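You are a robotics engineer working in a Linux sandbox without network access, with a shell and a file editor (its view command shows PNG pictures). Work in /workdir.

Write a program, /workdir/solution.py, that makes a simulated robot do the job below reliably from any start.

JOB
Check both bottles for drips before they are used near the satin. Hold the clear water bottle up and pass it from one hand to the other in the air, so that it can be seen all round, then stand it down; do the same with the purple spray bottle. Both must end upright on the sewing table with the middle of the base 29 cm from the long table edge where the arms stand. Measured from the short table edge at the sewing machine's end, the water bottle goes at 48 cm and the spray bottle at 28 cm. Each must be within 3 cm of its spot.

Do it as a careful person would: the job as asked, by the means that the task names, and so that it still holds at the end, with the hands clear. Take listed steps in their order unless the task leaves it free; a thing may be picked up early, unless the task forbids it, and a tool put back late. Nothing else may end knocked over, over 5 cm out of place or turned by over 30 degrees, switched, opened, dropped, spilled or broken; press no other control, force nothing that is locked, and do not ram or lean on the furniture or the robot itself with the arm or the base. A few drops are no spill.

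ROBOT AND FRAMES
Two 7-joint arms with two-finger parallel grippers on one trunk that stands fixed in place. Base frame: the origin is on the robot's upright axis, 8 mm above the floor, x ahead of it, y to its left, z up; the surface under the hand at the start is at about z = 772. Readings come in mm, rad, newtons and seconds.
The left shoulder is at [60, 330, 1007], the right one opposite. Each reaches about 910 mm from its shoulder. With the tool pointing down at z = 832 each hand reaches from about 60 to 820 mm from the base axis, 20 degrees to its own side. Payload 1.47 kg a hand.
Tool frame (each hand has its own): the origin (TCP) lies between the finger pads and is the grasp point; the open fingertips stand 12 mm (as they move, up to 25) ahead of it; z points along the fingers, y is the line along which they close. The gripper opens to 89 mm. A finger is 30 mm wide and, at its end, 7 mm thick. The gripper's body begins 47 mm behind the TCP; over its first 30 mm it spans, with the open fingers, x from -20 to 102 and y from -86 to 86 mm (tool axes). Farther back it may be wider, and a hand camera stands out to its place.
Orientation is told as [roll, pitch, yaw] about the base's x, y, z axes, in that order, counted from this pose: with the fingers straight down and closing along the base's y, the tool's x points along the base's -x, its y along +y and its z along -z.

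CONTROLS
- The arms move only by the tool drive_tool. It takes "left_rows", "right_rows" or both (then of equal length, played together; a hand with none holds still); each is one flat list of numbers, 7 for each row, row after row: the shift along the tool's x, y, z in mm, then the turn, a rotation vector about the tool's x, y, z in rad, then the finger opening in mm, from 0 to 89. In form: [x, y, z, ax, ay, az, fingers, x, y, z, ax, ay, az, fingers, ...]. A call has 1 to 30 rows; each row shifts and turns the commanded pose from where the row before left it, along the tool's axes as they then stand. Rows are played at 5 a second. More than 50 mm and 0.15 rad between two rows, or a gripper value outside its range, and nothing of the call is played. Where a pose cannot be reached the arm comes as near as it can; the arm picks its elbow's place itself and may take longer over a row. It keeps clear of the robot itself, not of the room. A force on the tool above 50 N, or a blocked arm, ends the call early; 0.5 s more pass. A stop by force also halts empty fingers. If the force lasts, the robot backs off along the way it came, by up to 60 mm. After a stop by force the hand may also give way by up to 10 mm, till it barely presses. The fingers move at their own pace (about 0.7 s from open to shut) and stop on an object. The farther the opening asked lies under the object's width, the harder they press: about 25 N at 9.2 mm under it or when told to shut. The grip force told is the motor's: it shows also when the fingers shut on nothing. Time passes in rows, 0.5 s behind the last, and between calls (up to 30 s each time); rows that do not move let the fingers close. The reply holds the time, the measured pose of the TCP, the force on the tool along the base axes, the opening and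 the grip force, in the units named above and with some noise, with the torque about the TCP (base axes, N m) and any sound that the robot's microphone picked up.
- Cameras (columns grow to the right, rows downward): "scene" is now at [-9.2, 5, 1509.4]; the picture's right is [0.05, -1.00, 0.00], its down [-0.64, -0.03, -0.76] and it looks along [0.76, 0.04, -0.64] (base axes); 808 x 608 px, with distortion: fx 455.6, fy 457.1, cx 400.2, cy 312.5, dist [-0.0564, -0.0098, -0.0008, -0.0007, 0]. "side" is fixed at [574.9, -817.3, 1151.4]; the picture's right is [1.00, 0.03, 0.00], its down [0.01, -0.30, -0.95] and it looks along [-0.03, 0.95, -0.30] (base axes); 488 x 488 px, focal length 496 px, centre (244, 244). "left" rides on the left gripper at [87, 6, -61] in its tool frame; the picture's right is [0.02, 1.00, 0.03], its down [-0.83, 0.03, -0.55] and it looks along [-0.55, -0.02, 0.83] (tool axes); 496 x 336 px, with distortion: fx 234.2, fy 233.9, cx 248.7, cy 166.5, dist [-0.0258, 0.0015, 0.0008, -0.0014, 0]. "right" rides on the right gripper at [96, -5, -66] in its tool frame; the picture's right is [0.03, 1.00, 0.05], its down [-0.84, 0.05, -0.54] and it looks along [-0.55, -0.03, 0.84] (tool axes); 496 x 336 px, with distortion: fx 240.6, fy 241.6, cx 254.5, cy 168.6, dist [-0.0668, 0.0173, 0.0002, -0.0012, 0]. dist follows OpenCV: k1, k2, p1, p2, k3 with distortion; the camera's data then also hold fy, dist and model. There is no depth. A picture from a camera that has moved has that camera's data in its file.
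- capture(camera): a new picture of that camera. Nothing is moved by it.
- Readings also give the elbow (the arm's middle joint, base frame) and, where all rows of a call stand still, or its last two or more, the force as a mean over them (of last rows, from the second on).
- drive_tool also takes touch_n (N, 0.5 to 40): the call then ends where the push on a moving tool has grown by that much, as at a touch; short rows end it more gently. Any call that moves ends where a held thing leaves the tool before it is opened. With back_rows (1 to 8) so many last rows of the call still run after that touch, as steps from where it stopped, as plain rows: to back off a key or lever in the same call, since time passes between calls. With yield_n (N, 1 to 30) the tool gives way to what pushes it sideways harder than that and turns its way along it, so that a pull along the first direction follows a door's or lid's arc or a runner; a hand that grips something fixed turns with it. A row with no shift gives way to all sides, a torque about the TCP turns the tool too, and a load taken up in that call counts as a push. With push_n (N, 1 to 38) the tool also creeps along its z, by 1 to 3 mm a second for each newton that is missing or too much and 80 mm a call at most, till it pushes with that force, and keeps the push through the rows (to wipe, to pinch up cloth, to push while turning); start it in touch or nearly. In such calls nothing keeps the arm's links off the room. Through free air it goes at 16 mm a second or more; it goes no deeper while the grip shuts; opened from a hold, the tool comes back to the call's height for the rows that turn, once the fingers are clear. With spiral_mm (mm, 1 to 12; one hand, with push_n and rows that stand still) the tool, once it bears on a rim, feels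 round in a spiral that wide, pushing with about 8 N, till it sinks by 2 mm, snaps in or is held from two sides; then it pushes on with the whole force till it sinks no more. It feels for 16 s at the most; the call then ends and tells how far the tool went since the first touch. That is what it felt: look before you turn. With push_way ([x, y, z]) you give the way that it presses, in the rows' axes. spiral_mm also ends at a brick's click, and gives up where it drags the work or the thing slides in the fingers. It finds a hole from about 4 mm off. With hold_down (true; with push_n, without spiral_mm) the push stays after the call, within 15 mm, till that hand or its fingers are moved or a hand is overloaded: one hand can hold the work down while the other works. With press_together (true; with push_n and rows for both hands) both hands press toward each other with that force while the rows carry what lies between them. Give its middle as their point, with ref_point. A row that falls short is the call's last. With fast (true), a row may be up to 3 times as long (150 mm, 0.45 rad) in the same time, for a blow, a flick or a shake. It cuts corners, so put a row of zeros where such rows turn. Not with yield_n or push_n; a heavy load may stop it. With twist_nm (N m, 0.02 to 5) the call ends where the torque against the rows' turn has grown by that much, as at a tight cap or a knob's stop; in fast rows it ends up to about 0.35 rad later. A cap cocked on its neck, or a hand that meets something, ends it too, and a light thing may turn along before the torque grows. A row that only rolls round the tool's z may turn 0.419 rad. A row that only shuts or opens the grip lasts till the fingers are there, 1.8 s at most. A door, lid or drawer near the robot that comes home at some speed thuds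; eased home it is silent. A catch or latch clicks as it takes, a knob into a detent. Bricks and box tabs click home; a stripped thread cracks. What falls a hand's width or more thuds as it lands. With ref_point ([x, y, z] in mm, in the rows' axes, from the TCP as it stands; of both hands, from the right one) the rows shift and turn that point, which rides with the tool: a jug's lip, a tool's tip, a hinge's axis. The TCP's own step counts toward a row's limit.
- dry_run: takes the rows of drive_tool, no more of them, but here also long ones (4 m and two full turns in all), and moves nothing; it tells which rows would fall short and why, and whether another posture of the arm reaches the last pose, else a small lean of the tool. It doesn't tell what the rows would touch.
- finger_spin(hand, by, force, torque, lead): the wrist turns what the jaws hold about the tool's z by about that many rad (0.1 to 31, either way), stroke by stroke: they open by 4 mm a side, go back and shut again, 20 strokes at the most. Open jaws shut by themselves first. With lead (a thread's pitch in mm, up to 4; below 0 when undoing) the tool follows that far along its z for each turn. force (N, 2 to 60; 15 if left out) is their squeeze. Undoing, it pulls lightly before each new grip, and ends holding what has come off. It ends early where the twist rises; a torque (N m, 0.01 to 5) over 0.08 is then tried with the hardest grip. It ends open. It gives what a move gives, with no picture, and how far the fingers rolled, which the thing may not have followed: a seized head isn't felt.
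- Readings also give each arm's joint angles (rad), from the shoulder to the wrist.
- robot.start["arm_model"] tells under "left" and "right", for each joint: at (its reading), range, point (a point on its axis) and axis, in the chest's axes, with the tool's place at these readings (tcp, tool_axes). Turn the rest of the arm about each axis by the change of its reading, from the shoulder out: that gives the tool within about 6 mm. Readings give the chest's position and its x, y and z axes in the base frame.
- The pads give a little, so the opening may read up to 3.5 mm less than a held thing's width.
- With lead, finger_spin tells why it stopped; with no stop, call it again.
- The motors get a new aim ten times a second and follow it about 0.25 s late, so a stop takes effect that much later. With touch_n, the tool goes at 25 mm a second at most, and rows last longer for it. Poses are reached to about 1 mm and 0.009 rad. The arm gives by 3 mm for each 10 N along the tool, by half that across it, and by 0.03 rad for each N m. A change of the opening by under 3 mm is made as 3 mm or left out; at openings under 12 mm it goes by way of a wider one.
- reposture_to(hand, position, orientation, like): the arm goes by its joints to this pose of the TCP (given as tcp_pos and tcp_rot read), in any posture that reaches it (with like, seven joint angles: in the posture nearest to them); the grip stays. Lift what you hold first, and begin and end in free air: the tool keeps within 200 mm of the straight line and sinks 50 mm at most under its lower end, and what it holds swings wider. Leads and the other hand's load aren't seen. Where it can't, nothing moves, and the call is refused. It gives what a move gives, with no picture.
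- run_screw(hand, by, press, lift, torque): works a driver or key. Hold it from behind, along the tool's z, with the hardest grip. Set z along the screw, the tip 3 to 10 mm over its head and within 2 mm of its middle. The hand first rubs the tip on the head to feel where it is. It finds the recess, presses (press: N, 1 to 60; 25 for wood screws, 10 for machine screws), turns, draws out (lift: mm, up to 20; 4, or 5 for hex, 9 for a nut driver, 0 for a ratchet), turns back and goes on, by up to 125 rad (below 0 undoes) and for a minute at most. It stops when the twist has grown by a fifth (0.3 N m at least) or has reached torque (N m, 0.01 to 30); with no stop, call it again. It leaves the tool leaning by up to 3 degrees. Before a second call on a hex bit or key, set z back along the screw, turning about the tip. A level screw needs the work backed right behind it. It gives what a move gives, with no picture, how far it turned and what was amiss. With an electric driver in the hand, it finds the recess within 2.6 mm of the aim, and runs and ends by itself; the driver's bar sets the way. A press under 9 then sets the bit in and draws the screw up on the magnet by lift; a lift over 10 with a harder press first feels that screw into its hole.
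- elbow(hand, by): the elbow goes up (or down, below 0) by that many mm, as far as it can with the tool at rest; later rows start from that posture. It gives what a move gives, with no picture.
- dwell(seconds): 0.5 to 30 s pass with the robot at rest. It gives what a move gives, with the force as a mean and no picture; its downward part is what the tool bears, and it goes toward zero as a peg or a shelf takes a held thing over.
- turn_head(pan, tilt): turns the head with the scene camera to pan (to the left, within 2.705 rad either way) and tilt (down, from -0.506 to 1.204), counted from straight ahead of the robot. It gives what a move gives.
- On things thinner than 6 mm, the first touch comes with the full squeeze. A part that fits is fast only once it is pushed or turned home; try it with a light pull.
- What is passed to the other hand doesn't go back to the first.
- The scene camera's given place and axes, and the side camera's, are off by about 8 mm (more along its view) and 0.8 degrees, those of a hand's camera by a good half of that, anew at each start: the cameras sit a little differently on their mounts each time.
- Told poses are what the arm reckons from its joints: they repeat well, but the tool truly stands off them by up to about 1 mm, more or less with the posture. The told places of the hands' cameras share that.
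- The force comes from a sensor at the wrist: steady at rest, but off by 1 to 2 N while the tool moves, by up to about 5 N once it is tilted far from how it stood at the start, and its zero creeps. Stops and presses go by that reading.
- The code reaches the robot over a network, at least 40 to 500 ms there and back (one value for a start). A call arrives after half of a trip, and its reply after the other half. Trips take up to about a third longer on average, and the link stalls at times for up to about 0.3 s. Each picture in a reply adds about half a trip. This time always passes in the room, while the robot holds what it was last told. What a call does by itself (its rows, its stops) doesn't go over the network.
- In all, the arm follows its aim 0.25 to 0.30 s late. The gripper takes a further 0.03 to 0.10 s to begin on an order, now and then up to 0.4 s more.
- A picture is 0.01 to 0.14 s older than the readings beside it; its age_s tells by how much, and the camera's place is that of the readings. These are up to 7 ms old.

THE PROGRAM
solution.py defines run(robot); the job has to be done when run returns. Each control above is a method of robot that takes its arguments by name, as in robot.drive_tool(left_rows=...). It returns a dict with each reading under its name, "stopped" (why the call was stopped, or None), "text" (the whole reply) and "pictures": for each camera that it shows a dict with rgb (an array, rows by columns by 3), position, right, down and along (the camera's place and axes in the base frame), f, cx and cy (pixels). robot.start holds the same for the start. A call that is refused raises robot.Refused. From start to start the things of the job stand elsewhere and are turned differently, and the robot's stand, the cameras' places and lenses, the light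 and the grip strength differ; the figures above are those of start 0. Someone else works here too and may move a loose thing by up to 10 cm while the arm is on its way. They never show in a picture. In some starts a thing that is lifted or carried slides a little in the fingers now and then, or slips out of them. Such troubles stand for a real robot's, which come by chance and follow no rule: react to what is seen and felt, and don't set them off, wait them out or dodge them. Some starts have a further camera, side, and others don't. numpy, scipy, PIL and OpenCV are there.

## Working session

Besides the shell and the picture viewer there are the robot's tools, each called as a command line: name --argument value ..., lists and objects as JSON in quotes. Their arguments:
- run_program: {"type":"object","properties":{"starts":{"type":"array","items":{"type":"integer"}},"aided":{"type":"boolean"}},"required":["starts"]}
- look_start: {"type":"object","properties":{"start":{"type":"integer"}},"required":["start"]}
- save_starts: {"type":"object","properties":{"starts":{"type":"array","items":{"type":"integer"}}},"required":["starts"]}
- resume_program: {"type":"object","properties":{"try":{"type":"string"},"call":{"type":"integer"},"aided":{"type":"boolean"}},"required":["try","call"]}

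Start 0 reads:
time: 0.0
left_tcp_pos: [434.1, 159.8, 1072.5]
left_tcp_rot: [0.0, 0.0, 0.0]
left_force: [0.0, 0.0, 0.0]
left_ft_torque: [0.0, 0.0, 0.0]
left_finger_gap: 89.0
left_grasp_force: 0.1
left_joint angles: [0.888, -0.251, -0.401, 1.979, -0.099, 1.396, -2.627]
left_elbow: [58.9, 363.0, 1302.9]
right_tcp_pos: [429.0, -172.6, 1064.9]
right_tcp_rot: [0.0, 0.0, 0.0]
right_force: [0.0, 0.0, 0.0]
right_ft_torque: [0.0, 0.0, 0.0]
right_finger_gap: 89.0
right_grasp_force: 0.1
right_joint angles: [1.145, -0.337, -0.627, 2.03, -0.199, 1.393, -2.559]
right_elbow: [65.2, -393.9, 1298.0]
chest position: [-0.2, 0.0, 1007.1]
chest axes: [[1.0, 0.0, 0.0], [0.0, 1.0, 0.0], [0.0, 0.0, 1.0]]
head pan, tilt: [0.054, 0.7]
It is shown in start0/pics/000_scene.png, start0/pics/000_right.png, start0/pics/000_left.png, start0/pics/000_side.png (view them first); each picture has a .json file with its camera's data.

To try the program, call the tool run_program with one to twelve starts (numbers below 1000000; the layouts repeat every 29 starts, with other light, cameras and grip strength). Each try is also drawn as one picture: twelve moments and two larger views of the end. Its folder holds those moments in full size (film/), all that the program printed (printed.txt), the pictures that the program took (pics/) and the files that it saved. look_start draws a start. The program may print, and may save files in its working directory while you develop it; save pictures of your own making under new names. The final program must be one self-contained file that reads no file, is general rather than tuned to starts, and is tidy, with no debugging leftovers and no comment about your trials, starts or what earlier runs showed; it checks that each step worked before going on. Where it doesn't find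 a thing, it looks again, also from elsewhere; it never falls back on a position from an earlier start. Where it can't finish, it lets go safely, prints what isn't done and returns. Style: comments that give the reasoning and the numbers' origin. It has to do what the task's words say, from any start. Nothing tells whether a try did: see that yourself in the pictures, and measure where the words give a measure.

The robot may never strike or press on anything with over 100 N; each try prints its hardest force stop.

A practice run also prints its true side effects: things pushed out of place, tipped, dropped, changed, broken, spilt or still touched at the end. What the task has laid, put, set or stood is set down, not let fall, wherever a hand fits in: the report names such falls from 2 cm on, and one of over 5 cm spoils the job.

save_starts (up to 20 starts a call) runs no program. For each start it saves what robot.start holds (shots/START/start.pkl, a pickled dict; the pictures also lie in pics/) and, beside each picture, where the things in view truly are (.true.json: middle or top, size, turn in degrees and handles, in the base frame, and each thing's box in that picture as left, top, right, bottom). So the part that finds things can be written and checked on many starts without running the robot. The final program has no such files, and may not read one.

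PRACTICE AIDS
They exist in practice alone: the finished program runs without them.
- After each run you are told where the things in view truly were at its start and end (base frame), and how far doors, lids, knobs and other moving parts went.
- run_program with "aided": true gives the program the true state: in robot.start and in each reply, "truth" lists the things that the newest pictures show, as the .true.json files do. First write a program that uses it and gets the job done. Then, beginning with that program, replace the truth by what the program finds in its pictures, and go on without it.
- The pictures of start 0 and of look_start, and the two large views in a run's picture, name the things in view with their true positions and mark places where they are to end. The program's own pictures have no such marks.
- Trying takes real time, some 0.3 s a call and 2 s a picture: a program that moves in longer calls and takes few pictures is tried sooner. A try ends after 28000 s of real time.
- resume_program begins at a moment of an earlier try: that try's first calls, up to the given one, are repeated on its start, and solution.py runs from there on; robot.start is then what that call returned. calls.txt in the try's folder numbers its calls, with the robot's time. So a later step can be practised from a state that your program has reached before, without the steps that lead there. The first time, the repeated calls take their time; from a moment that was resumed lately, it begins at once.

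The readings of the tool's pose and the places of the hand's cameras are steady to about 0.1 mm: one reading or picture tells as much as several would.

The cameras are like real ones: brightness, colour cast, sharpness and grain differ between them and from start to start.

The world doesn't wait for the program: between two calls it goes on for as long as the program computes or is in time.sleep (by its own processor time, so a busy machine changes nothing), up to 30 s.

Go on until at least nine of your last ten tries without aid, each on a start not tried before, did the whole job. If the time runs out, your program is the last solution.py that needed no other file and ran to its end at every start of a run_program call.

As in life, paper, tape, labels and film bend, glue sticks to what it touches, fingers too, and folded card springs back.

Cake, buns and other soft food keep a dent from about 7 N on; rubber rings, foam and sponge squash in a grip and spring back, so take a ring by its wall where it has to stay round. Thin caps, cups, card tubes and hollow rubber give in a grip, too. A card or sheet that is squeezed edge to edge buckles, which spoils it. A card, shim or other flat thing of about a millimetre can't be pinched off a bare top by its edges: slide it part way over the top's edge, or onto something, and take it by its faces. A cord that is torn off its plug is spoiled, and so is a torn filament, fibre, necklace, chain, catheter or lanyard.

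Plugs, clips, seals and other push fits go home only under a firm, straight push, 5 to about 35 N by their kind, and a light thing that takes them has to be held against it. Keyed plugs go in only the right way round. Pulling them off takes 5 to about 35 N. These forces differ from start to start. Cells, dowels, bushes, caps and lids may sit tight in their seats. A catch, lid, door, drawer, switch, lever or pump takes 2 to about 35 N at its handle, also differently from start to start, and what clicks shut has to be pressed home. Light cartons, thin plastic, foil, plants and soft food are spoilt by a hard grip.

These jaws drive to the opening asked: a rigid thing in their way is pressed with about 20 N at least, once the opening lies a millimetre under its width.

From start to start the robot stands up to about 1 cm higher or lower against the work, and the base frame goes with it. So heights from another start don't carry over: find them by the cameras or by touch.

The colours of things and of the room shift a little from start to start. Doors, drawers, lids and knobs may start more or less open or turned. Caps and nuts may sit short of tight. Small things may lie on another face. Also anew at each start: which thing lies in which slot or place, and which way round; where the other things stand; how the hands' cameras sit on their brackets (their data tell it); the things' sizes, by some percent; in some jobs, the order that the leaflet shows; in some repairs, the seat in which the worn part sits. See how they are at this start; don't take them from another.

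```bash
cd /workdir && ls -laR . | head -50 && cat start0/pics/*.json && nproc && python3 -c "import cv2, scipy, numpy; print(cv2.__version__, scipy.__version__, numpy.__version__)"
```

```text
.:
total 16
drwxr-xr-x  4 agent agent 4096 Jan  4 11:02 .
drwxr-xr-x 22 root  root  4096 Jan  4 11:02 ..
drwxr-xr-x  2 agent agent 4096 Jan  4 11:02 pics
drwxr-xr-x  3 agent agent 4096 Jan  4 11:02 start0

./pics:
total 8
drwxr-xr-x 2 agent agent 4096 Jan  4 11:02 .
drwxr-xr-x 4 agent agent 4096 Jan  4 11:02 ..

./start0:
total 12
drwxr-xr-x 3 agent agent 4096 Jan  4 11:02 .
drwxr-xr-x 4 agent agent 4096 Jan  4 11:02 ..
drwxr-xr-x 2 agent agent 4096 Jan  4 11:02 pics

./start0/pics:
total 1492
drwxr-xr-x 2 agent agent   4096 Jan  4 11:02 .
drwxr-xr-x 3 agent agent   4096 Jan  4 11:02 ..
-rw-r--r-- 1 agent agent    277 Jan  1  1970 000_left.json
-rw-r--r-- 1 agent agent 247738 Jan  1  1970 000_left.png
-rw-r--r-- 1 agent agent    278 Jan  1  1970 000_right.json
-rw-r--r-- 1 agent agent 272181 Jan  1  1970 000_right.png
-rw-r--r-- 1 agent agent    274 Jan  1  1970 000_scene.json
-rw-r--r-- 1 agent agent 699754 Jan  1  1970 000_scene.png
-rw-r--r-- 1 agent agent    196 Jan  1  1970 000_side.json
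-rw-r--r-- 1 agent agent 278052 Jan  1  1970 000_side.png
{"position": [345.8, 166.1, 1134.1], "right": [-0.0194, 0.9993, -0.0328], "down": [0.8317, 0.0344, 0.5542], "along": [0.5549, -0.0165, -0.8318], "f": 234.2, "cx": 248.7, "cy": 166.5, "fy": 233.9, "dist": [-0.0258, 0.0015, 0.0008, -0.0014, 0], "model": "radial", "age_s": 0.024}{"position": [334.6, -177.6, 1131.5], "right": [-0.0294, 0.9982, -0.0525], "down": [0.8376, 0.0532, 0.5437], "along": [0.5455, -0.0279, -0.8377], "f": 240.6, "cx": 254.5, "cy": 168.6, "fy": 241.6, "dist": [-0.0668, 0.0173, 0.0002, -0.0012, 0], "model": "radial", "age_s": 0.036}{"position": [-9.2, 5.0, 1509.4], "right": [0.0538, -0.9986, 0.0], "down": [-0.6432, -0.0346, -0.7649], "along": [0.7638, 0.0411, -0.6441], "f": 455.6, "cx": 400.2, "cy": 312.5, "fy": 457.1, "dist": [-0.0564, -0.0098, -0.0008, -0.0007, 0], "model": "radial", "age_s": 0.018}{"position": [574.9, -817.3, 1151.4], "right": [0.9994, 0.0337, 0.0], "down": [0.0101, -0.2994, -0.9541], "along": [-0.0321, 0.9535, -0.2996], "f": 496.2, "cx": 244.0, "cy": 244.0, "age_s": 0.016}2
4.12.0 1.16.1 2.3.5
```

View /workdir/start0/pics/000_scene.png

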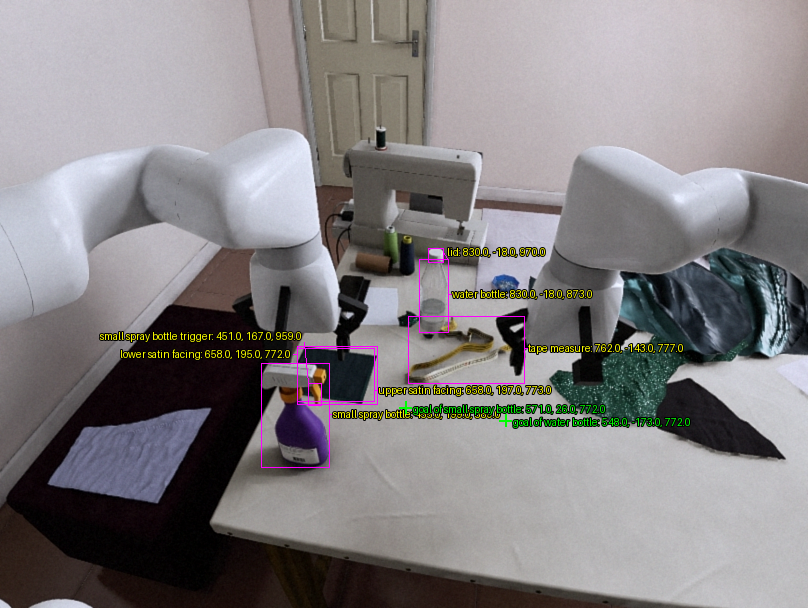

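View /workdir/start0/pics/000_right.png

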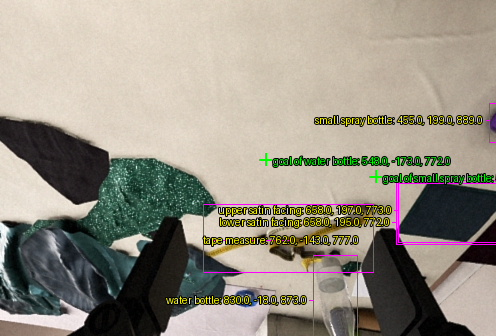

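View /workdir/start0/pics/000_left.png

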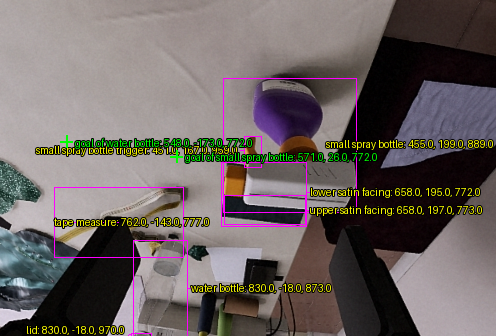

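View /workdir/start0/pics/000_side.png

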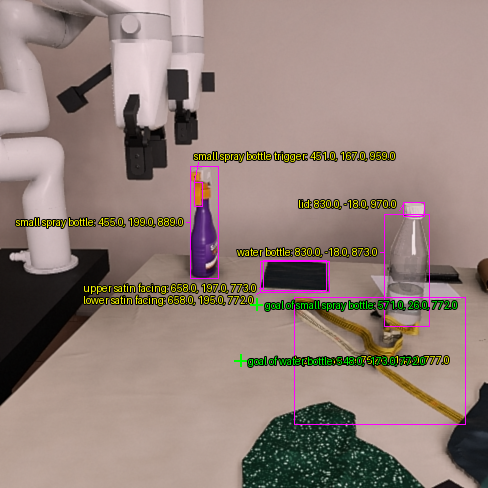

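save_starts --starts '[0,1,2,3,4,5,6,7,8,9,10,11,12,13,14,15,16,17,18,19]'

```text
shots/0: start.pkl, pics/000_scene.true.json, pics/000_right.true.json, pics/000_left.true.json, pics/000_side.true.json
shots/1: start.pkl, pics/000_scene.true.json, pics/000_right.true.json, pics/000_left.true.json, pics/000_side.true.json
shots/2: start.pkl, pics/000_scene.true.json, pics/000_right.true.json, pics/000_left.true.json, pics/000_side.true.json
shots/3: start.pkl, pics/000_scene.true.json, pics/000_right.true.json, pics/000_left.true.json, pics/000_side.true.json
shots/4: start.pkl, pics/000_scene.true.json, pics/000_right.true.json, pics/000_left.true.json, pics/000_side.true.json
shots/5: start.pkl, pics/000_scene.true.json, pics/000_right.true.json, pics/000_left.true.json, pics/000_side.true.json
shots/6: start.pkl, pics/000_scene.true.json, pics/000_right.true.json, pics/000_left.true.json, pics/000_side.true.json
shots/7: start.pkl, pics/000_scene.true.json, pics/000_right.true.json, pics/000_left.true.json, pics/000_side.true.json
shots/8: start.pkl, pics/000_scene.true.json, pics/000_right.true.json, pics/000_left.true.json, pics/000_side.true.json
shots/9: start.pkl, pics/000_scene.true.json, pics/000_right.true.json, pics/000_left.true.json, pics/000_side.true.json
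shots/10: start.pkl, pics/000_scene.true.json, pics/000_right.true.json, pics/000_left.true.json, pics/000_side.true.json
shots/11: start.pkl, pics/000_scene.true.json, pics/000_right.true.json, pics/000_left.true.json, pics/000_side.true.json
shots/12: start.pkl, pics/000_scene.true.json, pics/000_right.true.json, pics/000_left.true.json, pics/000_side.true.json
shots/13: start.pkl, pics/000_scene.true.json, pics/000_right.true.json, pics/000_left.true.json, pics/000_side.true.json
shots/14: start.pkl, pics/000_scene.true.json, pics/000_right.true.json, pics/000_left.true.json, pics/000_side.true.json
shots/15: start.pkl, pics/000_scene.true.json, pics/000_right.true.json, pics/000_left.true.json, pics/000_side.true.json
shots/16: start.pkl, pics/000_scene.true.json, pics/000_right.true.json, pics/000_left.true.json, pics/000_side.true.json
shots/17: start.pkl, pics/000_scene.true.json, pics/000_right.true.json, pics/000_left.true.json, pics/000_side.true.json
shots/18: start.pkl, pics/000_scene.true.json, pics/000_right.true.json, pics/000_left.true.json, pics/000_side.true.json
shots/19: start.pkl, pics/000_scene.true.json, pics/000_right.true.json, pics/000_left.true.json, pics/000_side.true.json
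```

```bash
cd /workdir && ls -R shots/0 shots/1 && cat shots/0/pics/000_scene.true.json && python3 -c "
import pickle,pprint,numpy as np
d=pickle.load(open('shots/0/start.pkl','rb'))
for k,v in d.items():
    if k=='pictures':
        for c,p in v.items(): print(c,{a:(b if a!='rgb' else b.shape) for a,b in p.items()})
    else: print(k, end=': '); pprint.pprint(v,width=200)
"
```

```text
shots/0:
pics
start.pkl

shots/0/pics:
000_left.json
000_left.png
000_left.true.json
000_right.json
000_right.png
000_right.true.json
000_scene.json
000_scene.png
000_scene.true.json
000_side.json
000_side.png
000_side.true.json

shots/1:
pics
start.pkl

shots/1/pics:
000_left.json
000_left.png
000_left.true.json
000_right.json
000_right.png
000_right.true.json
000_scene.json
000_scene.png
000_scene.true.json
000_side.json
000_side.png
000_side.true.json
{"time_s": 0.0, "things": [{"name": "water bottle", "centre": [830.0, -18.0, 873.0], "size": [62.0, 62.0, 203.0], "yaw": 83.0, "tilt": 0, "foot_top_z": [772.0, 975.0], "box": [419, 259, 448, 332]}, {"name": "table behind the tape measure", "top": [574.0, -75.0, 772.0], "size": [360.0, 100.0], "yaw": 83.0}, {"name": "small spray bottle", "centre": [455.0, 199.0, 889.0], "size": [103.0, 54.0, 234.0], "yaw": 83.0, "tilt": 0, "foot_top_z": [772.0, 1006.0], "box": [261, 363, 329, 467]}, {"name": "small spray bottle trigger", "centre": [451.0, 167.0, 959.0], "handles": [[451.0, 160.0, 954.0]], "moves": "turns", "axis": [0.99, -0.12, 0.0], "pivot": [452.0, 171.0, 983.0], "now": -0.0, "shut_open": [0.0, 20.0], "box": [308, 383, 321, 405]}, {"name": "upper satin facing", "centre": [658.0, 197.0, 773.0], "corners": [[604.0, 285.0, 773.0], [585.0, 124.0, 773.0], [712.0, 109.0, 773.0], [730.0, 270.0, 773.0]], "top_z": 773.0, "own_corners": [[712.0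, 109.0, 773.0], [730.0, 270.0, 773.0], [604.0, 285.0, 773.0], [585.0, 124.0, 773.0]], "lies_open": 1.0, "box": [297, 348, 374, 401]}, {"name": "lower satin facing", "centre": [658.0, 195.0, 772.0], "corners": [[598.0, 288.0, 772.0], [579.0, 119.0, 772.0], [717.0, 103.0, 772.0], [736.0, 272.0, 772.0]], "top_z": 772.0, "own_corners": [[717.0, 103.0, 772.0], [736.0, 272.0, 772.0], [598.0, 288.0, 772.0], [579.0, 119.0, 772.0]], "lies_open": 1.0, "box": [297, 346, 377, 404]}, {"name": "lid", "centre": [830.0, -18.0, 970.0], "size": [31.0, 31.0, 16.0], "yaw": 83.0, "tilt": 0, "foot_top_z": [962.0, 978.0], "box": [428, 248, 443, 262]}, {"name": "tape measure", "centre": [762.0, -143.0, 777.0], "corners": [[643.0, 25.0, 772.0], [914.0, -429.0, 773.0], [927.0, -415.0, 775.0], [664.0, 26.0, 791.0]], "top_z": 791.0, "own_corners": [[927.0, -415.0, 775.0], [844.0, -65.0, 772.0], [842.0, -64.0, 791.0], [914.0, -429.0, 773.0]], "lies_open": 0.79, "box": [408, 316, 524, 383]}]}stopped: None
text: ('time: 0.0\n'
 'left_tcp_pos: [434.1, 159.8, 1072.5]\n'
 'left_tcp_rot: [0.0, 0.0, 0.0]\n'
 'left_force: [0.0, 0.0, 0.0]\n'
 'left_ft_torque: [0.0, 0.0, 0.0]\n'
 'left_finger_gap: 89.0\n'
 'left_grasp_force: 0.1\n'
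 'left_joint angles: [0.888, -0.251, -0.401, 1.979, -0.099, 1.396, -2.627]\n'
 'left_elbow: [58.9, 363.0, 1302.9]\n'
 'right_tcp_pos: [429.0, -172.6, 1064.9]\n'
 'right_tcp_rot: [0.0, 0.0, 0.0]\n'
 'right_force: [0.0, 0.0, 0.0]\n'
 'right_ft_torque: [0.0, 0.0, 0.0]\n'
 'right_finger_gap: 89.0\n'
 'right_grasp_force: 0.1\n'
 'right_joint angles: [1.145, -0.337, -0.627, 2.03, -0.199, 1.393, -2.559]\n'
 'right_elbow: [65.2, -393.9, 1298.0]\n'
 'chest position: [-0.2, 0.0, 1007.1]\n'
 'chest axes: [[1.0, 0.0, 0.0], [0.0, 1.0, 0.0], [0.0, 0.0, 1.0]]\n'
 'head pan, tilt: [0.054, 0.7]')
time: 0.0
left_tcp_pos: [434.1, 159.8, 1072.5]
left_tcp_rot: [0.0, 0.0, 0.0]
left_force: [0.0, 0.0, 0.0]
left_ft_torque: [0.0, 0.0, 0.0]
left_finger_gap: 89.0
left_grasp_force: 0.1
left_joint angles: [0.888, -0.251, -0.401, 1.979, -0.099, 1.396, -2.627]
left_elbow: [58.9, 363.0, 1302.9]
right_tcp_pos: [429.0, -172.6, 1064.9]
right_tcp_rot: [0.0, 0.0, 0.0]
right_force: [0.0, 0.0, 0.0]
right_ft_torque: [0.0, 0.0, 0.0]
right_finger_gap: 89.0
right_grasp_force: 0.1
right_joint angles: [1.145, -0.337, -0.627, 2.03, -0.199, 1.393, -2.559]
right_elbow: [65.2, -393.9, 1298.0]
chest position: [-0.2, 0.0, 1007.1]
chest axes: [[1.0, 0.0, 0.0], [0.0, 1.0, 0.0], [0.0, 0.0, 1.0]]
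head pan, tilt: [0.054, 0.7]
scene {'position': array([  -9.2,    5. , 1509.4]), 'right': array([ 0.0538, -0.9986,  0.    ]), 'down': array([-0.6432, -0.0346, -0.7649]), 'along': array([ 0.7638,  0.0411, -0.6441]), 'f': 455.6, 'cx': 400.2, 'cy': 312.5, 'fy': 457.1, 'dist': array([-0.0564, -0.0098, -0.0008, -0.0007,  0.    ]), 'model': 'radial', 'age_s': 0.018, 'rgb': (608, 808, 3)}
right {'position': array([ 334.6, -177.6, 1131.5]), 'right': array([-0.0294,  0.9982, -0.0525]), 'down': array([0.8376, 0.0532, 0.5437]), 'along': array([ 0.5455, -0.0279, -0.8377]), 'f': 240.6, 'cx': 254.5, 'cy': 168.6, 'fy': 241.6, 'dist': array([-0.0668,  0.0173,  0.0002, -0.0012,  0.    ]), 'model': 'radial', 'age_s': 0.036, 'rgb': (336, 496, 3)}
left {'position': array([ 345.8,  166.1, 1134.1]), 'right': array([-0.0194,  0.9993, -0.0328]), 'down': array([0.8317, 0.0344, 0.5542]), 'along': array([ 0.5549, -0.0165, -0.8318]), 'f': 234.2, 'cx': 248.7, 'cy': 166.5, 'fy': 233.9, 'dist': array([-0.0258,  0.0015,  0.0008, -0.0014,  0.    ]), 'model': 'radial', 'age_s': 0.024, 'rgb': (336, 496, 3)}
side {'position': array([ 574.9, -817.3, 1151.4]), 'right': array([0.9994, 0.0337, 0.    ]), 'down': array([ 0.0101, -0.2994, -0.9541]), 'along': array([-0.0321,  0.9535, -0.2996]), 'f': 496.2, 'cx': 244.0, 'cy': 244.0, 'age_s': 0.016, 'rgb': (488, 488, 3)}
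arm_model: {'left': {'at': [0.88767, -0.2522, -0.4009, 1.9792, -0.09913, 1.39644, -2.6262],
          'axis': [[0.0, 0.0, -1.0], [0.7756, 0.6312, 0.0], [0.1575, -0.1935, -0.9684], [0.4757, 0.8742, -0.0974], [-0.8568, 0.4855, 0.1738], [0.493, 0.87, 0.0001], [0.0002, -0.0002, 1.0]],
          'point': [[60.0, 330.0, 0.0], [60.0, 330.0, 0.0], [13.9, 386.7, 283.7], [59.3, 363.3, 295.8], [368.2, 197.1, 312.2], [368.2, 197.1, 312.2], [434.3, 159.7, 215.2]],
          'range': [[-3.05433, 3.05433], [-2.02458, 2.05949], [-3.05433, 3.05433], [-0.05236, 3.15905], [-3.05433, 3.05433], [-1.65806, 3.10669], [-3.05433, 3.05433]],
          'slides': [False, False, False, False, False, False, False],
          'tcp': [434.2, 159.7, 65.4],
          'tool_axes': [[-1.0, 0.0002, 0.0002], [0.0002, 1.0, 0.0002], [-0.0002, 0.0002, -1.0]]},
 'right': {'at': [1.14563, -0.33737, -0.62657, 2.02999, -0.19844, 1.39242, -2.55935],
           'axis': [[0.0, 0.0, 1.0], [-0.911, 0.4124, 0.0], [-0.1365, -0.3015, 0.9436], [-0.5097, 0.8382, 0.1941], [0.822, 0.541, -0.1779], [-0.5498, 0.8353, 0.0], [-0.0003, -0.0002, -1.0]],
           'point': [[60.0, -330.0, 0.0], [60.0, -330.0, 0.0], [20.0, -418.4, 276.5], [64.6, -394.5, 290.6], [365.8, -214.5, 304.4], [365.8, -214.5, 304.4], [429.3, -172.8, 207.4]],
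           'range': [[-3.05433, 3.05433], [-2.02458, 2.05949], [-3.05433, 3.05433], [-0.05236, 3.15905], [-3.05433, 3.05433], [-1.65806, 3.10669], [-3.05433, 3.05433]],
           'slides': [False, False, False, False, False, False, False],
           'tcp': [429.2, -172.8, 57.6],
           'tool_axes': [[-1.0, 0.0001, 0.0003], [0.0001, 1.0, -0.0002], [-0.0003, -0.0002, -1.0]]}}
```

save_starts --starts '[20,21,22,23,24,25,26,27,28,29,30,31,32,33,34,35,36,37,38,39]'

```text
shots/20: start.pkl, pics/000_scene.true.json, pics/000_right.true.json, pics/000_left.true.json, pics/000_side.true.json
shots/21: start.pkl, pics/000_scene.true.json, pics/000_right.true.json, pics/000_left.true.json, pics/000_side.true.json
shots/22: start.pkl, pics/000_scene.true.json, pics/000_right.true.json, pics/000_left.true.json, pics/000_side.true.json
shots/23: start.pkl, pics/000_scene.true.json, pics/000_right.true.json, pics/000_left.true.json, pics/000_side.true.json
shots/24: start.pkl, pics/000_scene.true.json, pics/000_right.true.json, pics/000_left.true.json, pics/000_side.true.json
shots/25: start.pkl, pics/000_scene.true.json, pics/000_right.true.json, pics/000_left.true.json, pics/000_side.true.json
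shots/26: start.pkl, pics/000_scene.true.json, pics/000_right.true.json, pics/000_left.true.json, pics/000_side.true.json
shots/27: start.pkl, pics/000_scene.true.json, pics/000_right.true.json, pics/000_left.true.json, pics/000_side.true.json
shots/28: start.pkl, pics/000_scene.true.json, pics/000_right.true.json, pics/000_left.true.json, pics/000_side.true.json
shots/29: start.pkl, pics/000_scene.true.json, pics/000_right.true.json, pics/000_left.true.json, pics/000_side.true.json
shots/30: start.pkl, pics/000_scene.true.json, pics/000_right.true.json, pics/000_left.true.json, pics/000_side.true.json
shots/31: start.pkl, pics/000_scene.true.json, pics/000_right.true.json, pics/000_left.true.json, pics/000_side.true.json
shots/32: start.pkl, pics/000_scene.true.json, pics/000_right.true.json, pics/000_left.true.json, pics/000_side.true.json
shots/33: start.pkl, pics/000_scene.true.json, pics/000_right.true.json, pics/000_left.true.json, pics/000_side.true.json
shots/34: start.pkl, pics/000_scene.true.json, pics/000_right.true.json, pics/000_left.true.json, pics/000_side.true.json
shots/35: start.pkl, pics/000_scene.true.json, pics/000_right.true.json, pics/000_left.true.json, pics/000_side.true.json
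shots/36: start.pkl, pics/000_scene.true.json, pics/000_right.true.json, pics/000_left.true.json, pics/000_side.true.json
shots/37: start.pkl, pics/000_scene.true.json, pics/000_right.true.json, pics/000_left.true.json, pics/000_side.true.json
shots/38: start.pkl, pics/000_scene.true.json, pics/000_right.true.json, pics/000_left.true.json, pics/000_side.true.json
shots/39: start.pkl, pics/000_scene.true.json, pics/000_right.true.json, pics/000_left.true.json, pics/000_side.true.json
```

```bash
cd /workdir && mkdir -p dev && cat > dev/summ.py <<'E'
import pickle,json,glob,numpy as np,os
for s in sorted(int(x) for x in os.listdir('shots')):
    d=pickle.load(open(f'shots/{s}/start.pkl','rb'))
    T={}
    for f in sorted(glob.glob(f'shots/{s}/pics/*.true.json')):
        for t in json.load(open(f))['things']: T[t['name']]=t
    sc=[t['name'] for t in json.load(open(f'shots/{s}/pics/000_scene.true.json'))['things']]
    w=T.get('water bottle');p=T.get('small spray bottle');tb=T.get('table behind the tape measure')
    print(s,'side' in d['pictures'],'W',w and (w['centre'],w['size']),'S',p and (p['centre'],p['size'],p['yaw']),'T',tb and (tb['top'],tb['yaw']),d['head pan, tilt'],[n for n in T if n not in ('water bottle','small spray bottle','table behind the tape measure','small spray bottle trigger','upper satin facing','lower satin facing','lid','tape measure')])
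E
python3 dev/summ.py
cat > dev/sheet.py <<'E'
import sys,cv2,numpy as np
def sheet(files,cols,out,scale=1):
    ims=[cv2.imread(f) for f in files]
    ims=[cv2.resize(i,None,fx=scale,fy=scale,interpolation=cv2.INTER_AREA if scale<1 else cv2.INTER_CUBIC) for i in ims]
    h=max(i.shape[0] for i in ims);w=max(i.shape[1] for i in ims)
    rows=(len(ims)+cols-1)//cols
    S=np.zeros((rows*h,cols*w,3),np.uint8)
    for k,(i,f) in enumerate(zip(ims,files)):
        i=i.copy();cv2.putText(i,f.replace('pics/','')[-30:],(3,12),0,0.4,(0,255,0),1)
        S[k//cols*h:k//cols*h+i.shape[0],k%cols*w:k%cols*w+i.shape[1]]=i
    cv2.imwrite(out,S)
if __name__=='__main__':
    sheet(sys.argv[4:],int(sys.argv[2]),sys.argv[1],float(sys.argv[3]))
E
python3 dev/sheet.py pics/s1.png 4 0.55 $(for i in 1 2 3 4 5 6 7 8 9 10 11 12; do echo shots/$i/pics/000_scene.png; done)
```

```text
0 True W ([830.0, -18.0, 873.0], [62.0, 62.0, 203.0]) S ([455.0, 199.0, 889.0], [103.0, 54.0, 234.0], 83.0) T ([574.0, -75.0, 772.0], 83.0) [0.054, 0.7] []
1 True W ([820.0, 19.0, 884.0], [62.0, 62.0, 203.0]) S ([485.0, 250.0, 902.0], [105.0, 55.0, 238.0], 83.0) T ([565.0, -36.0, 783.0], 83.0) [-0.003, 0.719] []
2 True W ([775.0, 24.0, 872.0], [62.0, 62.0, 203.0]) S ([500.0, 34.0, 890.0], [105.0, 55.0, 239.0], 91.0) T ([529.0, -65.0, 770.0], 91.0) [-0.279, 0.988] ['dark trimming']
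3 True W ([759.0, -8.0, 872.0], [62.0, 62.0, 203.0]) S ([464.0, 224.0, 881.0], [97.0, 51.0, 221.0], 87.0) T ([507.0, -78.0, 770.0], 87.0) [-0.131, 0.682] ['dark trimming']
4 True W ([845.0, 184.0, 872.0], [62.0, 62.0, 203.0]) S ([359.0, 371.0, 878.0], [94.0, 50.0, 214.0], 92.0) T ([601.0, 92.0, 771.0], 92.0) [0.278, 0.948] ['dark trimming']
5 True W ([808.0, 19.0, 888.0], [62.0, 62.0, 203.0]) S ([428.0, 173.0, 899.0], [99.0, 52.0, 225.0], 89.0) T ([558.0, -62.0, 786.0], 89.0) [0.274, 0.698] []
6 True W ([805.0, 110.0, 878.0], [62.0, 62.0, 203.0]) S ([474.0, 146.0, 894.0], [104.0, 55.0, 236.0], 93.0) T ([563.0, 10.0, 777.0], 93.0) [0.297, 0.887] []
7 True W ([797.0, -14.0, 875.0], [62.0, 62.0, 203.0]) S ([364.0, 193.0, 884.0], [97.0, 51.0, 221.0], 87.0) T ([546.0, -89.0, 774.0], 87.0) [0.07, 0.778] ['dark trimming']
8 True W ([796.0, 117.0, 885.0], [62.0, 62.0, 203.0]) S ([311.0, 143.0, 892.0], [95.0, 50.0, 216.0], 90.0) T ([549.0, 30.0, 784.0], 90.0) [0.126, 0.913] []
9 True W ([820.0, 48.0, 890.0], [62.0, 62.0, 203.0]) S ([311.0, 144.0, 892.0], [92.0, 48.0, 208.0], 86.0) T ([568.0, -22.0, 788.0], 86.0) [0.264, 0.977] []
10 True W ([827.0, -92.0, 888.0], [62.0, 62.0, 203.0]) S ([413.0, 178.0, 909.0], [107.0, 56.0, 243.0], 86.0) T ([574.0, -159.0, 787.0], 86.0) [0.225, 0.911] []
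11 True W ([776.0, 19.0, 876.0], [62.0, 62.0, 203.0]) S ([413.0, 64.0, 890.0], [101.0, 53.0, 230.0], 85.0) T ([522.0, -47.0, 775.0], 85.0) [-0.134, 0.796] ['dark trimming']
12 True W ([803.0, 83.0, 888.0], [62.0, 62.0, 203.0]) S ([423.0, 135.0, 894.0], [95.0, 50.0, 215.0], 93.0) T ([561.0, -15.0, 787.0], 93.0) [0.014, 0.908] []
13 True W ([770.0, 113.0, 877.0], [62.0, 62.0, 203.0]) S ([305.0, 132.0, 893.0], [103.0, 54.0, 234.0], 95.0) T ([531.0, 6.0, 776.0], 95.0) [0.342, 0.866] []
14 True W ([816.0, -54.0, 878.0], [62.0, 62.0, 203.0]) S ([458.0, 160.0, 893.0], [103.0, 54.0, 233.0], 84.0) T ([561.0, -114.0, 777.0], 84.0) [-0.047, 0.724] []
15 True W ([748.0, 57.0, 891.0], [62.0, 62.0, 203.0]) S ([350.0, 288.0, 901.0], [98.0, 51.0, 222.0], 92.0) T ([504.0, -38.0, 790.0], 92.0) [0.117, 0.867] ['glitter sleeve piece', 'glitter edged snippet', 'black crepe offcut']
16 True W ([845.0, 31.0, 875.0], [62.0, 62.0, 203.0]) S ([457.0, 294.0, 892.0], [104.0, 55.0, 236.0], 88.0) T ([595.0, -46.0, 774.0], 88.0) [0.028, 0.951] []
17 True W ([812.0, 78.0, 874.0], [62.0, 62.0, 203.0]) S ([532.0, 116.0, 887.0], [101.0, 53.0, 230.0], 85.0) T ([558.0, 16.0, 772.0], 85.0) [-0.291, 0.819] ['black crepe offcut', 'glitter sleeve piece', 'glitter edged snippet']
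18 True W ([796.0, 78.0, 876.0], [62.0, 62.0, 203.0]) S ([367.0, 135.0, 889.0], [101.0, 53.0, 229.0], 93.0) T ([553.0, -21.0, 774.0], 93.0) [-0.017, 0.916] []
19 True W ([850.0, -47.0, 880.0], [62.0, 62.0, 203.0]) S ([527.0, 232.0, 894.0], [102.0, 53.0, 231.0], 84.0) T ([595.0, -106.0, 779.0], 84.0) [0.251, 0.983] []
20 True W ([819.0, -83.0, 885.0], [62.0, 62.0, 203.0]) S ([512.0, 134.0, 892.0], [96.0, 50.0, 217.0], 89.0) T ([569.0, -164.0, 783.0], 89.0) [-0.035, 0.852] []
21 True W ([745.0, 105.0, 872.0], [62.0, 62.0, 203.0]) S ([300.0, 156.0, 889.0], [105.0, 55.0, 237.0], 92.0) T ([500.0, 11.0, 771.0], 92.0) [0.358, 0.892] ['dark trimming', 'glitter trimming', 'white paper slip', 'glitter sleeve piece', 'glitter edged snippet', 'black crepe offcut', 'phone', 'phone wallet case']
22 True W ([805.0, 39.0, 880.0], [62.0, 62.0, 203.0]) S ([299.0, 155.0, 890.0], [99.0, 52.0, 224.0], 92.0) T ([562.0, -57.0, 778.0], 92.0) [-0.058, 0.986] []
23 True W ([818.0, 66.0, 876.0], [62.0, 62.0, 203.0]) S ([515.0, 229.0, 893.0], [104.0, 55.0, 236.0], 88.0) T ([568.0, -12.0, 775.0], 88.0) [0.304, 0.703] []
24 True W ([785.0, 101.0, 880.0], [62.0, 62.0, 203.0]) S ([383.0, 143.0, 887.0], [96.0, 50.0, 217.0], 92.0) T ([541.0, 5.0, 779.0], 92.0) [-0.195, 1.014] ['dark trimming']
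25 True W ([842.0, 96.0, 880.0], [62.0, 62.0, 203.0]) S ([513.0, 109.0, 888.0], [96.0, 51.0, 219.0], 90.0) T ([594.0, 11.0, 779.0], 90.0) [0.023, 0.775] []
26 True W ([790.0, 134.0, 884.0], [62.0, 62.0, 203.0]) S ([480.0, 226.0, 892.0], [97.0, 51.0, 219.0], 94.0) T ([549.0, 31.0, 783.0], 94.0) [0.009, 0.883] []
27 True W ([773.0, -4.0, 882.0], [62.0, 62.0, 203.0]) S ([481.0, 45.0, 895.0], [101.0, 53.0, 229.0], 90.0) T ([526.0, -90.0, 780.0], 90.0) [-0.199, 0.846] []
28 True W ([741.0, 122.0, 883.0], [62.0, 62.0, 203.0]) S ([285.0, 152.0, 893.0], [98.0, 52.0, 223.0], 90.0) T ([494.0, 35.0, 782.0], 90.0) [0.112, 0.972] []
29 True W ([830.0, -18.0, 873.0], [62.0, 62.0, 203.0]) S ([455.0, 199.0, 889.0], [103.0, 54.0, 234.0], 83.0) T ([574.0, -75.0, 772.0], 83.0) [-0.115, 0.871] []
30 True W ([820.0, 20.0, 884.0], [62.0, 62.0, 203.0]) S ([485.0, 250.0, 902.0], [105.0, 55.0, 238.0], 83.0) T ([565.0, -36.0, 783.0], 83.0) [0.216, 0.787] []
31 True W ([775.0, 24.0, 872.0], [62.0, 62.0, 203.0]) S ([500.0, 34.0, 890.0], [105.0, 55.0, 239.0], 91.0) T ([529.0, -65.0, 770.0], 91.0) [-0.33, 0.709] []
32 True W ([759.0, -8.0, 872.0], [62.0, 62.0, 203.0]) S ([464.0, 224.0, 881.0], [97.0, 51.0, 221.0], 87.0) T ([507.0, -78.0, 770.0], 87.0) [-0.14, 0.874] ['dark trimming']
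33 True W ([845.0, 184.0, 872.0], [62.0, 62.0, 203.0]) S ([359.0, 371.0, 878.0], [94.0, 50.0, 214.0], 92.0) T ([601.0, 92.0, 771.0], 92.0) [0.407, 0.7] ['dark trimming']
34 True W ([808.0, 19.0, 888.0], [62.0, 62.0, 203.0]) S ([428.0, 173.0, 899.0], [99.0, 52.0, 225.0], 89.0) T ([558.0, -62.0, 786.0], 89.0) [0.166, 0.742] ['dark trimming']
35 True W ([805.0, 110.0, 878.0], [62.0, 62.0, 203.0]) S ([474.0, 146.0, 894.0], [104.0, 55.0, 236.0], 93.0) T ([563.0, 10.0, 777.0], 93.0) [-0.168, 0.895] []
36 True W ([797.0, -14.0, 875.0], [62.0, 62.0, 203.0]) S ([364.0, 193.0, 884.0], [97.0, 51.0, 221.0], 87.0) T ([546.0, -89.0, 774.0], 87.0) [-0.04, 0.775] ['dark trimming']
37 True W ([796.0, 117.0, 885.0], [62.0, 62.0, 203.0]) S ([311.0, 143.0, 892.0], [95.0, 50.0, 216.0], 90.0) T ([549.0, 30.0, 784.0], 90.0) [0.159, 0.785] ['dark trimming']
38 True W ([820.0, 48.0, 890.0], [62.0, 62.0, 203.0]) S ([311.0, 144.0, 892.0], [92.0, 48.0, 208.0], 86.0) T ([568.0, -22.0, 788.0], 86.0) [0.143, 0.771] []
39 True W ([827.0, -92.0, 888.0], [62.0, 62.0, 203.0]) S ([413.0, 178.0, 909.0], [107.0, 56.0, 243.0], 86.0) T ([574.0, -159.0, 787.0], 86.0) [0.014, 0.693] ['white paper slip', 'phone', 'phone wallet case', 'glitter trimming', 'dark trimming']
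```

View /workdir/pics/s1.png

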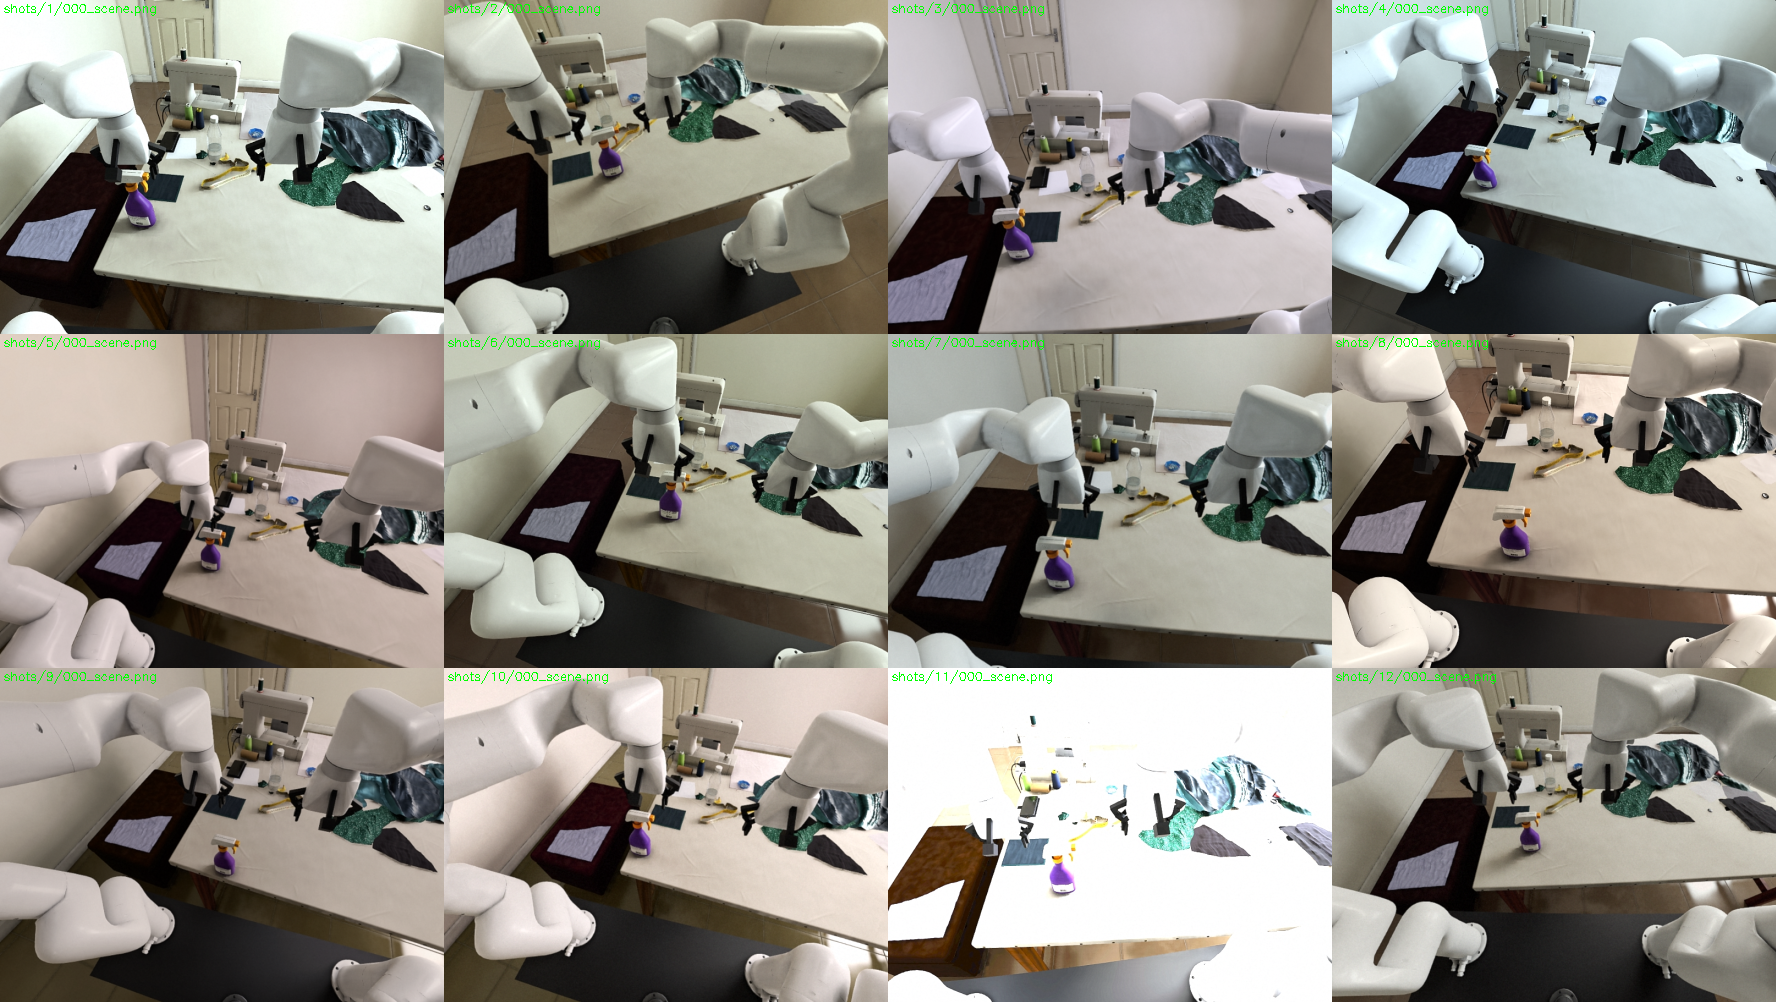

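```bash
cd /workdir && python3 dev/sheet.py pics/s2.png 7 0.33 $(for i in $(seq 13 39); do echo shots/$i/pics/000_scene.png; done)
python3 - <<'E'
import cv2,json,numpy as np
rows=[]
for name,cam in (('water bottle','side'),('small spray bottle','side'),('water bottle','scene'),('small spray bottle','scene')):
    r=[]
    for s in (0,1,2,3,8,9,11,12,20):
        T={t['name']:t for t in json.load(open(f'shots/{s}/pics/000_{cam}.true.json'))['things']}
        im=cv2.imread(f'shots/{s}/pics/000_{cam}.png')
        if name not in T: r.append(np.zeros((300,200,3),np.uint8));continue
        l,t,rr,b=T[name]['box'];cx=(l+rr)/2;cy=(t+b)/2-4;h=(b-t)*1.35
        k=300/h
        M=np.array([[k,0,100-k*cx],[0,k,150-k*cy]])
        r.append(cv2.warpAffine(im,M,(200,300),flags=cv2.INTER_CUBIC))
    rows.append(np.hstack(r))
cv2.imwrite('pics/crops.png',np.vstack(rows))
E
```

```text
(no output)
```

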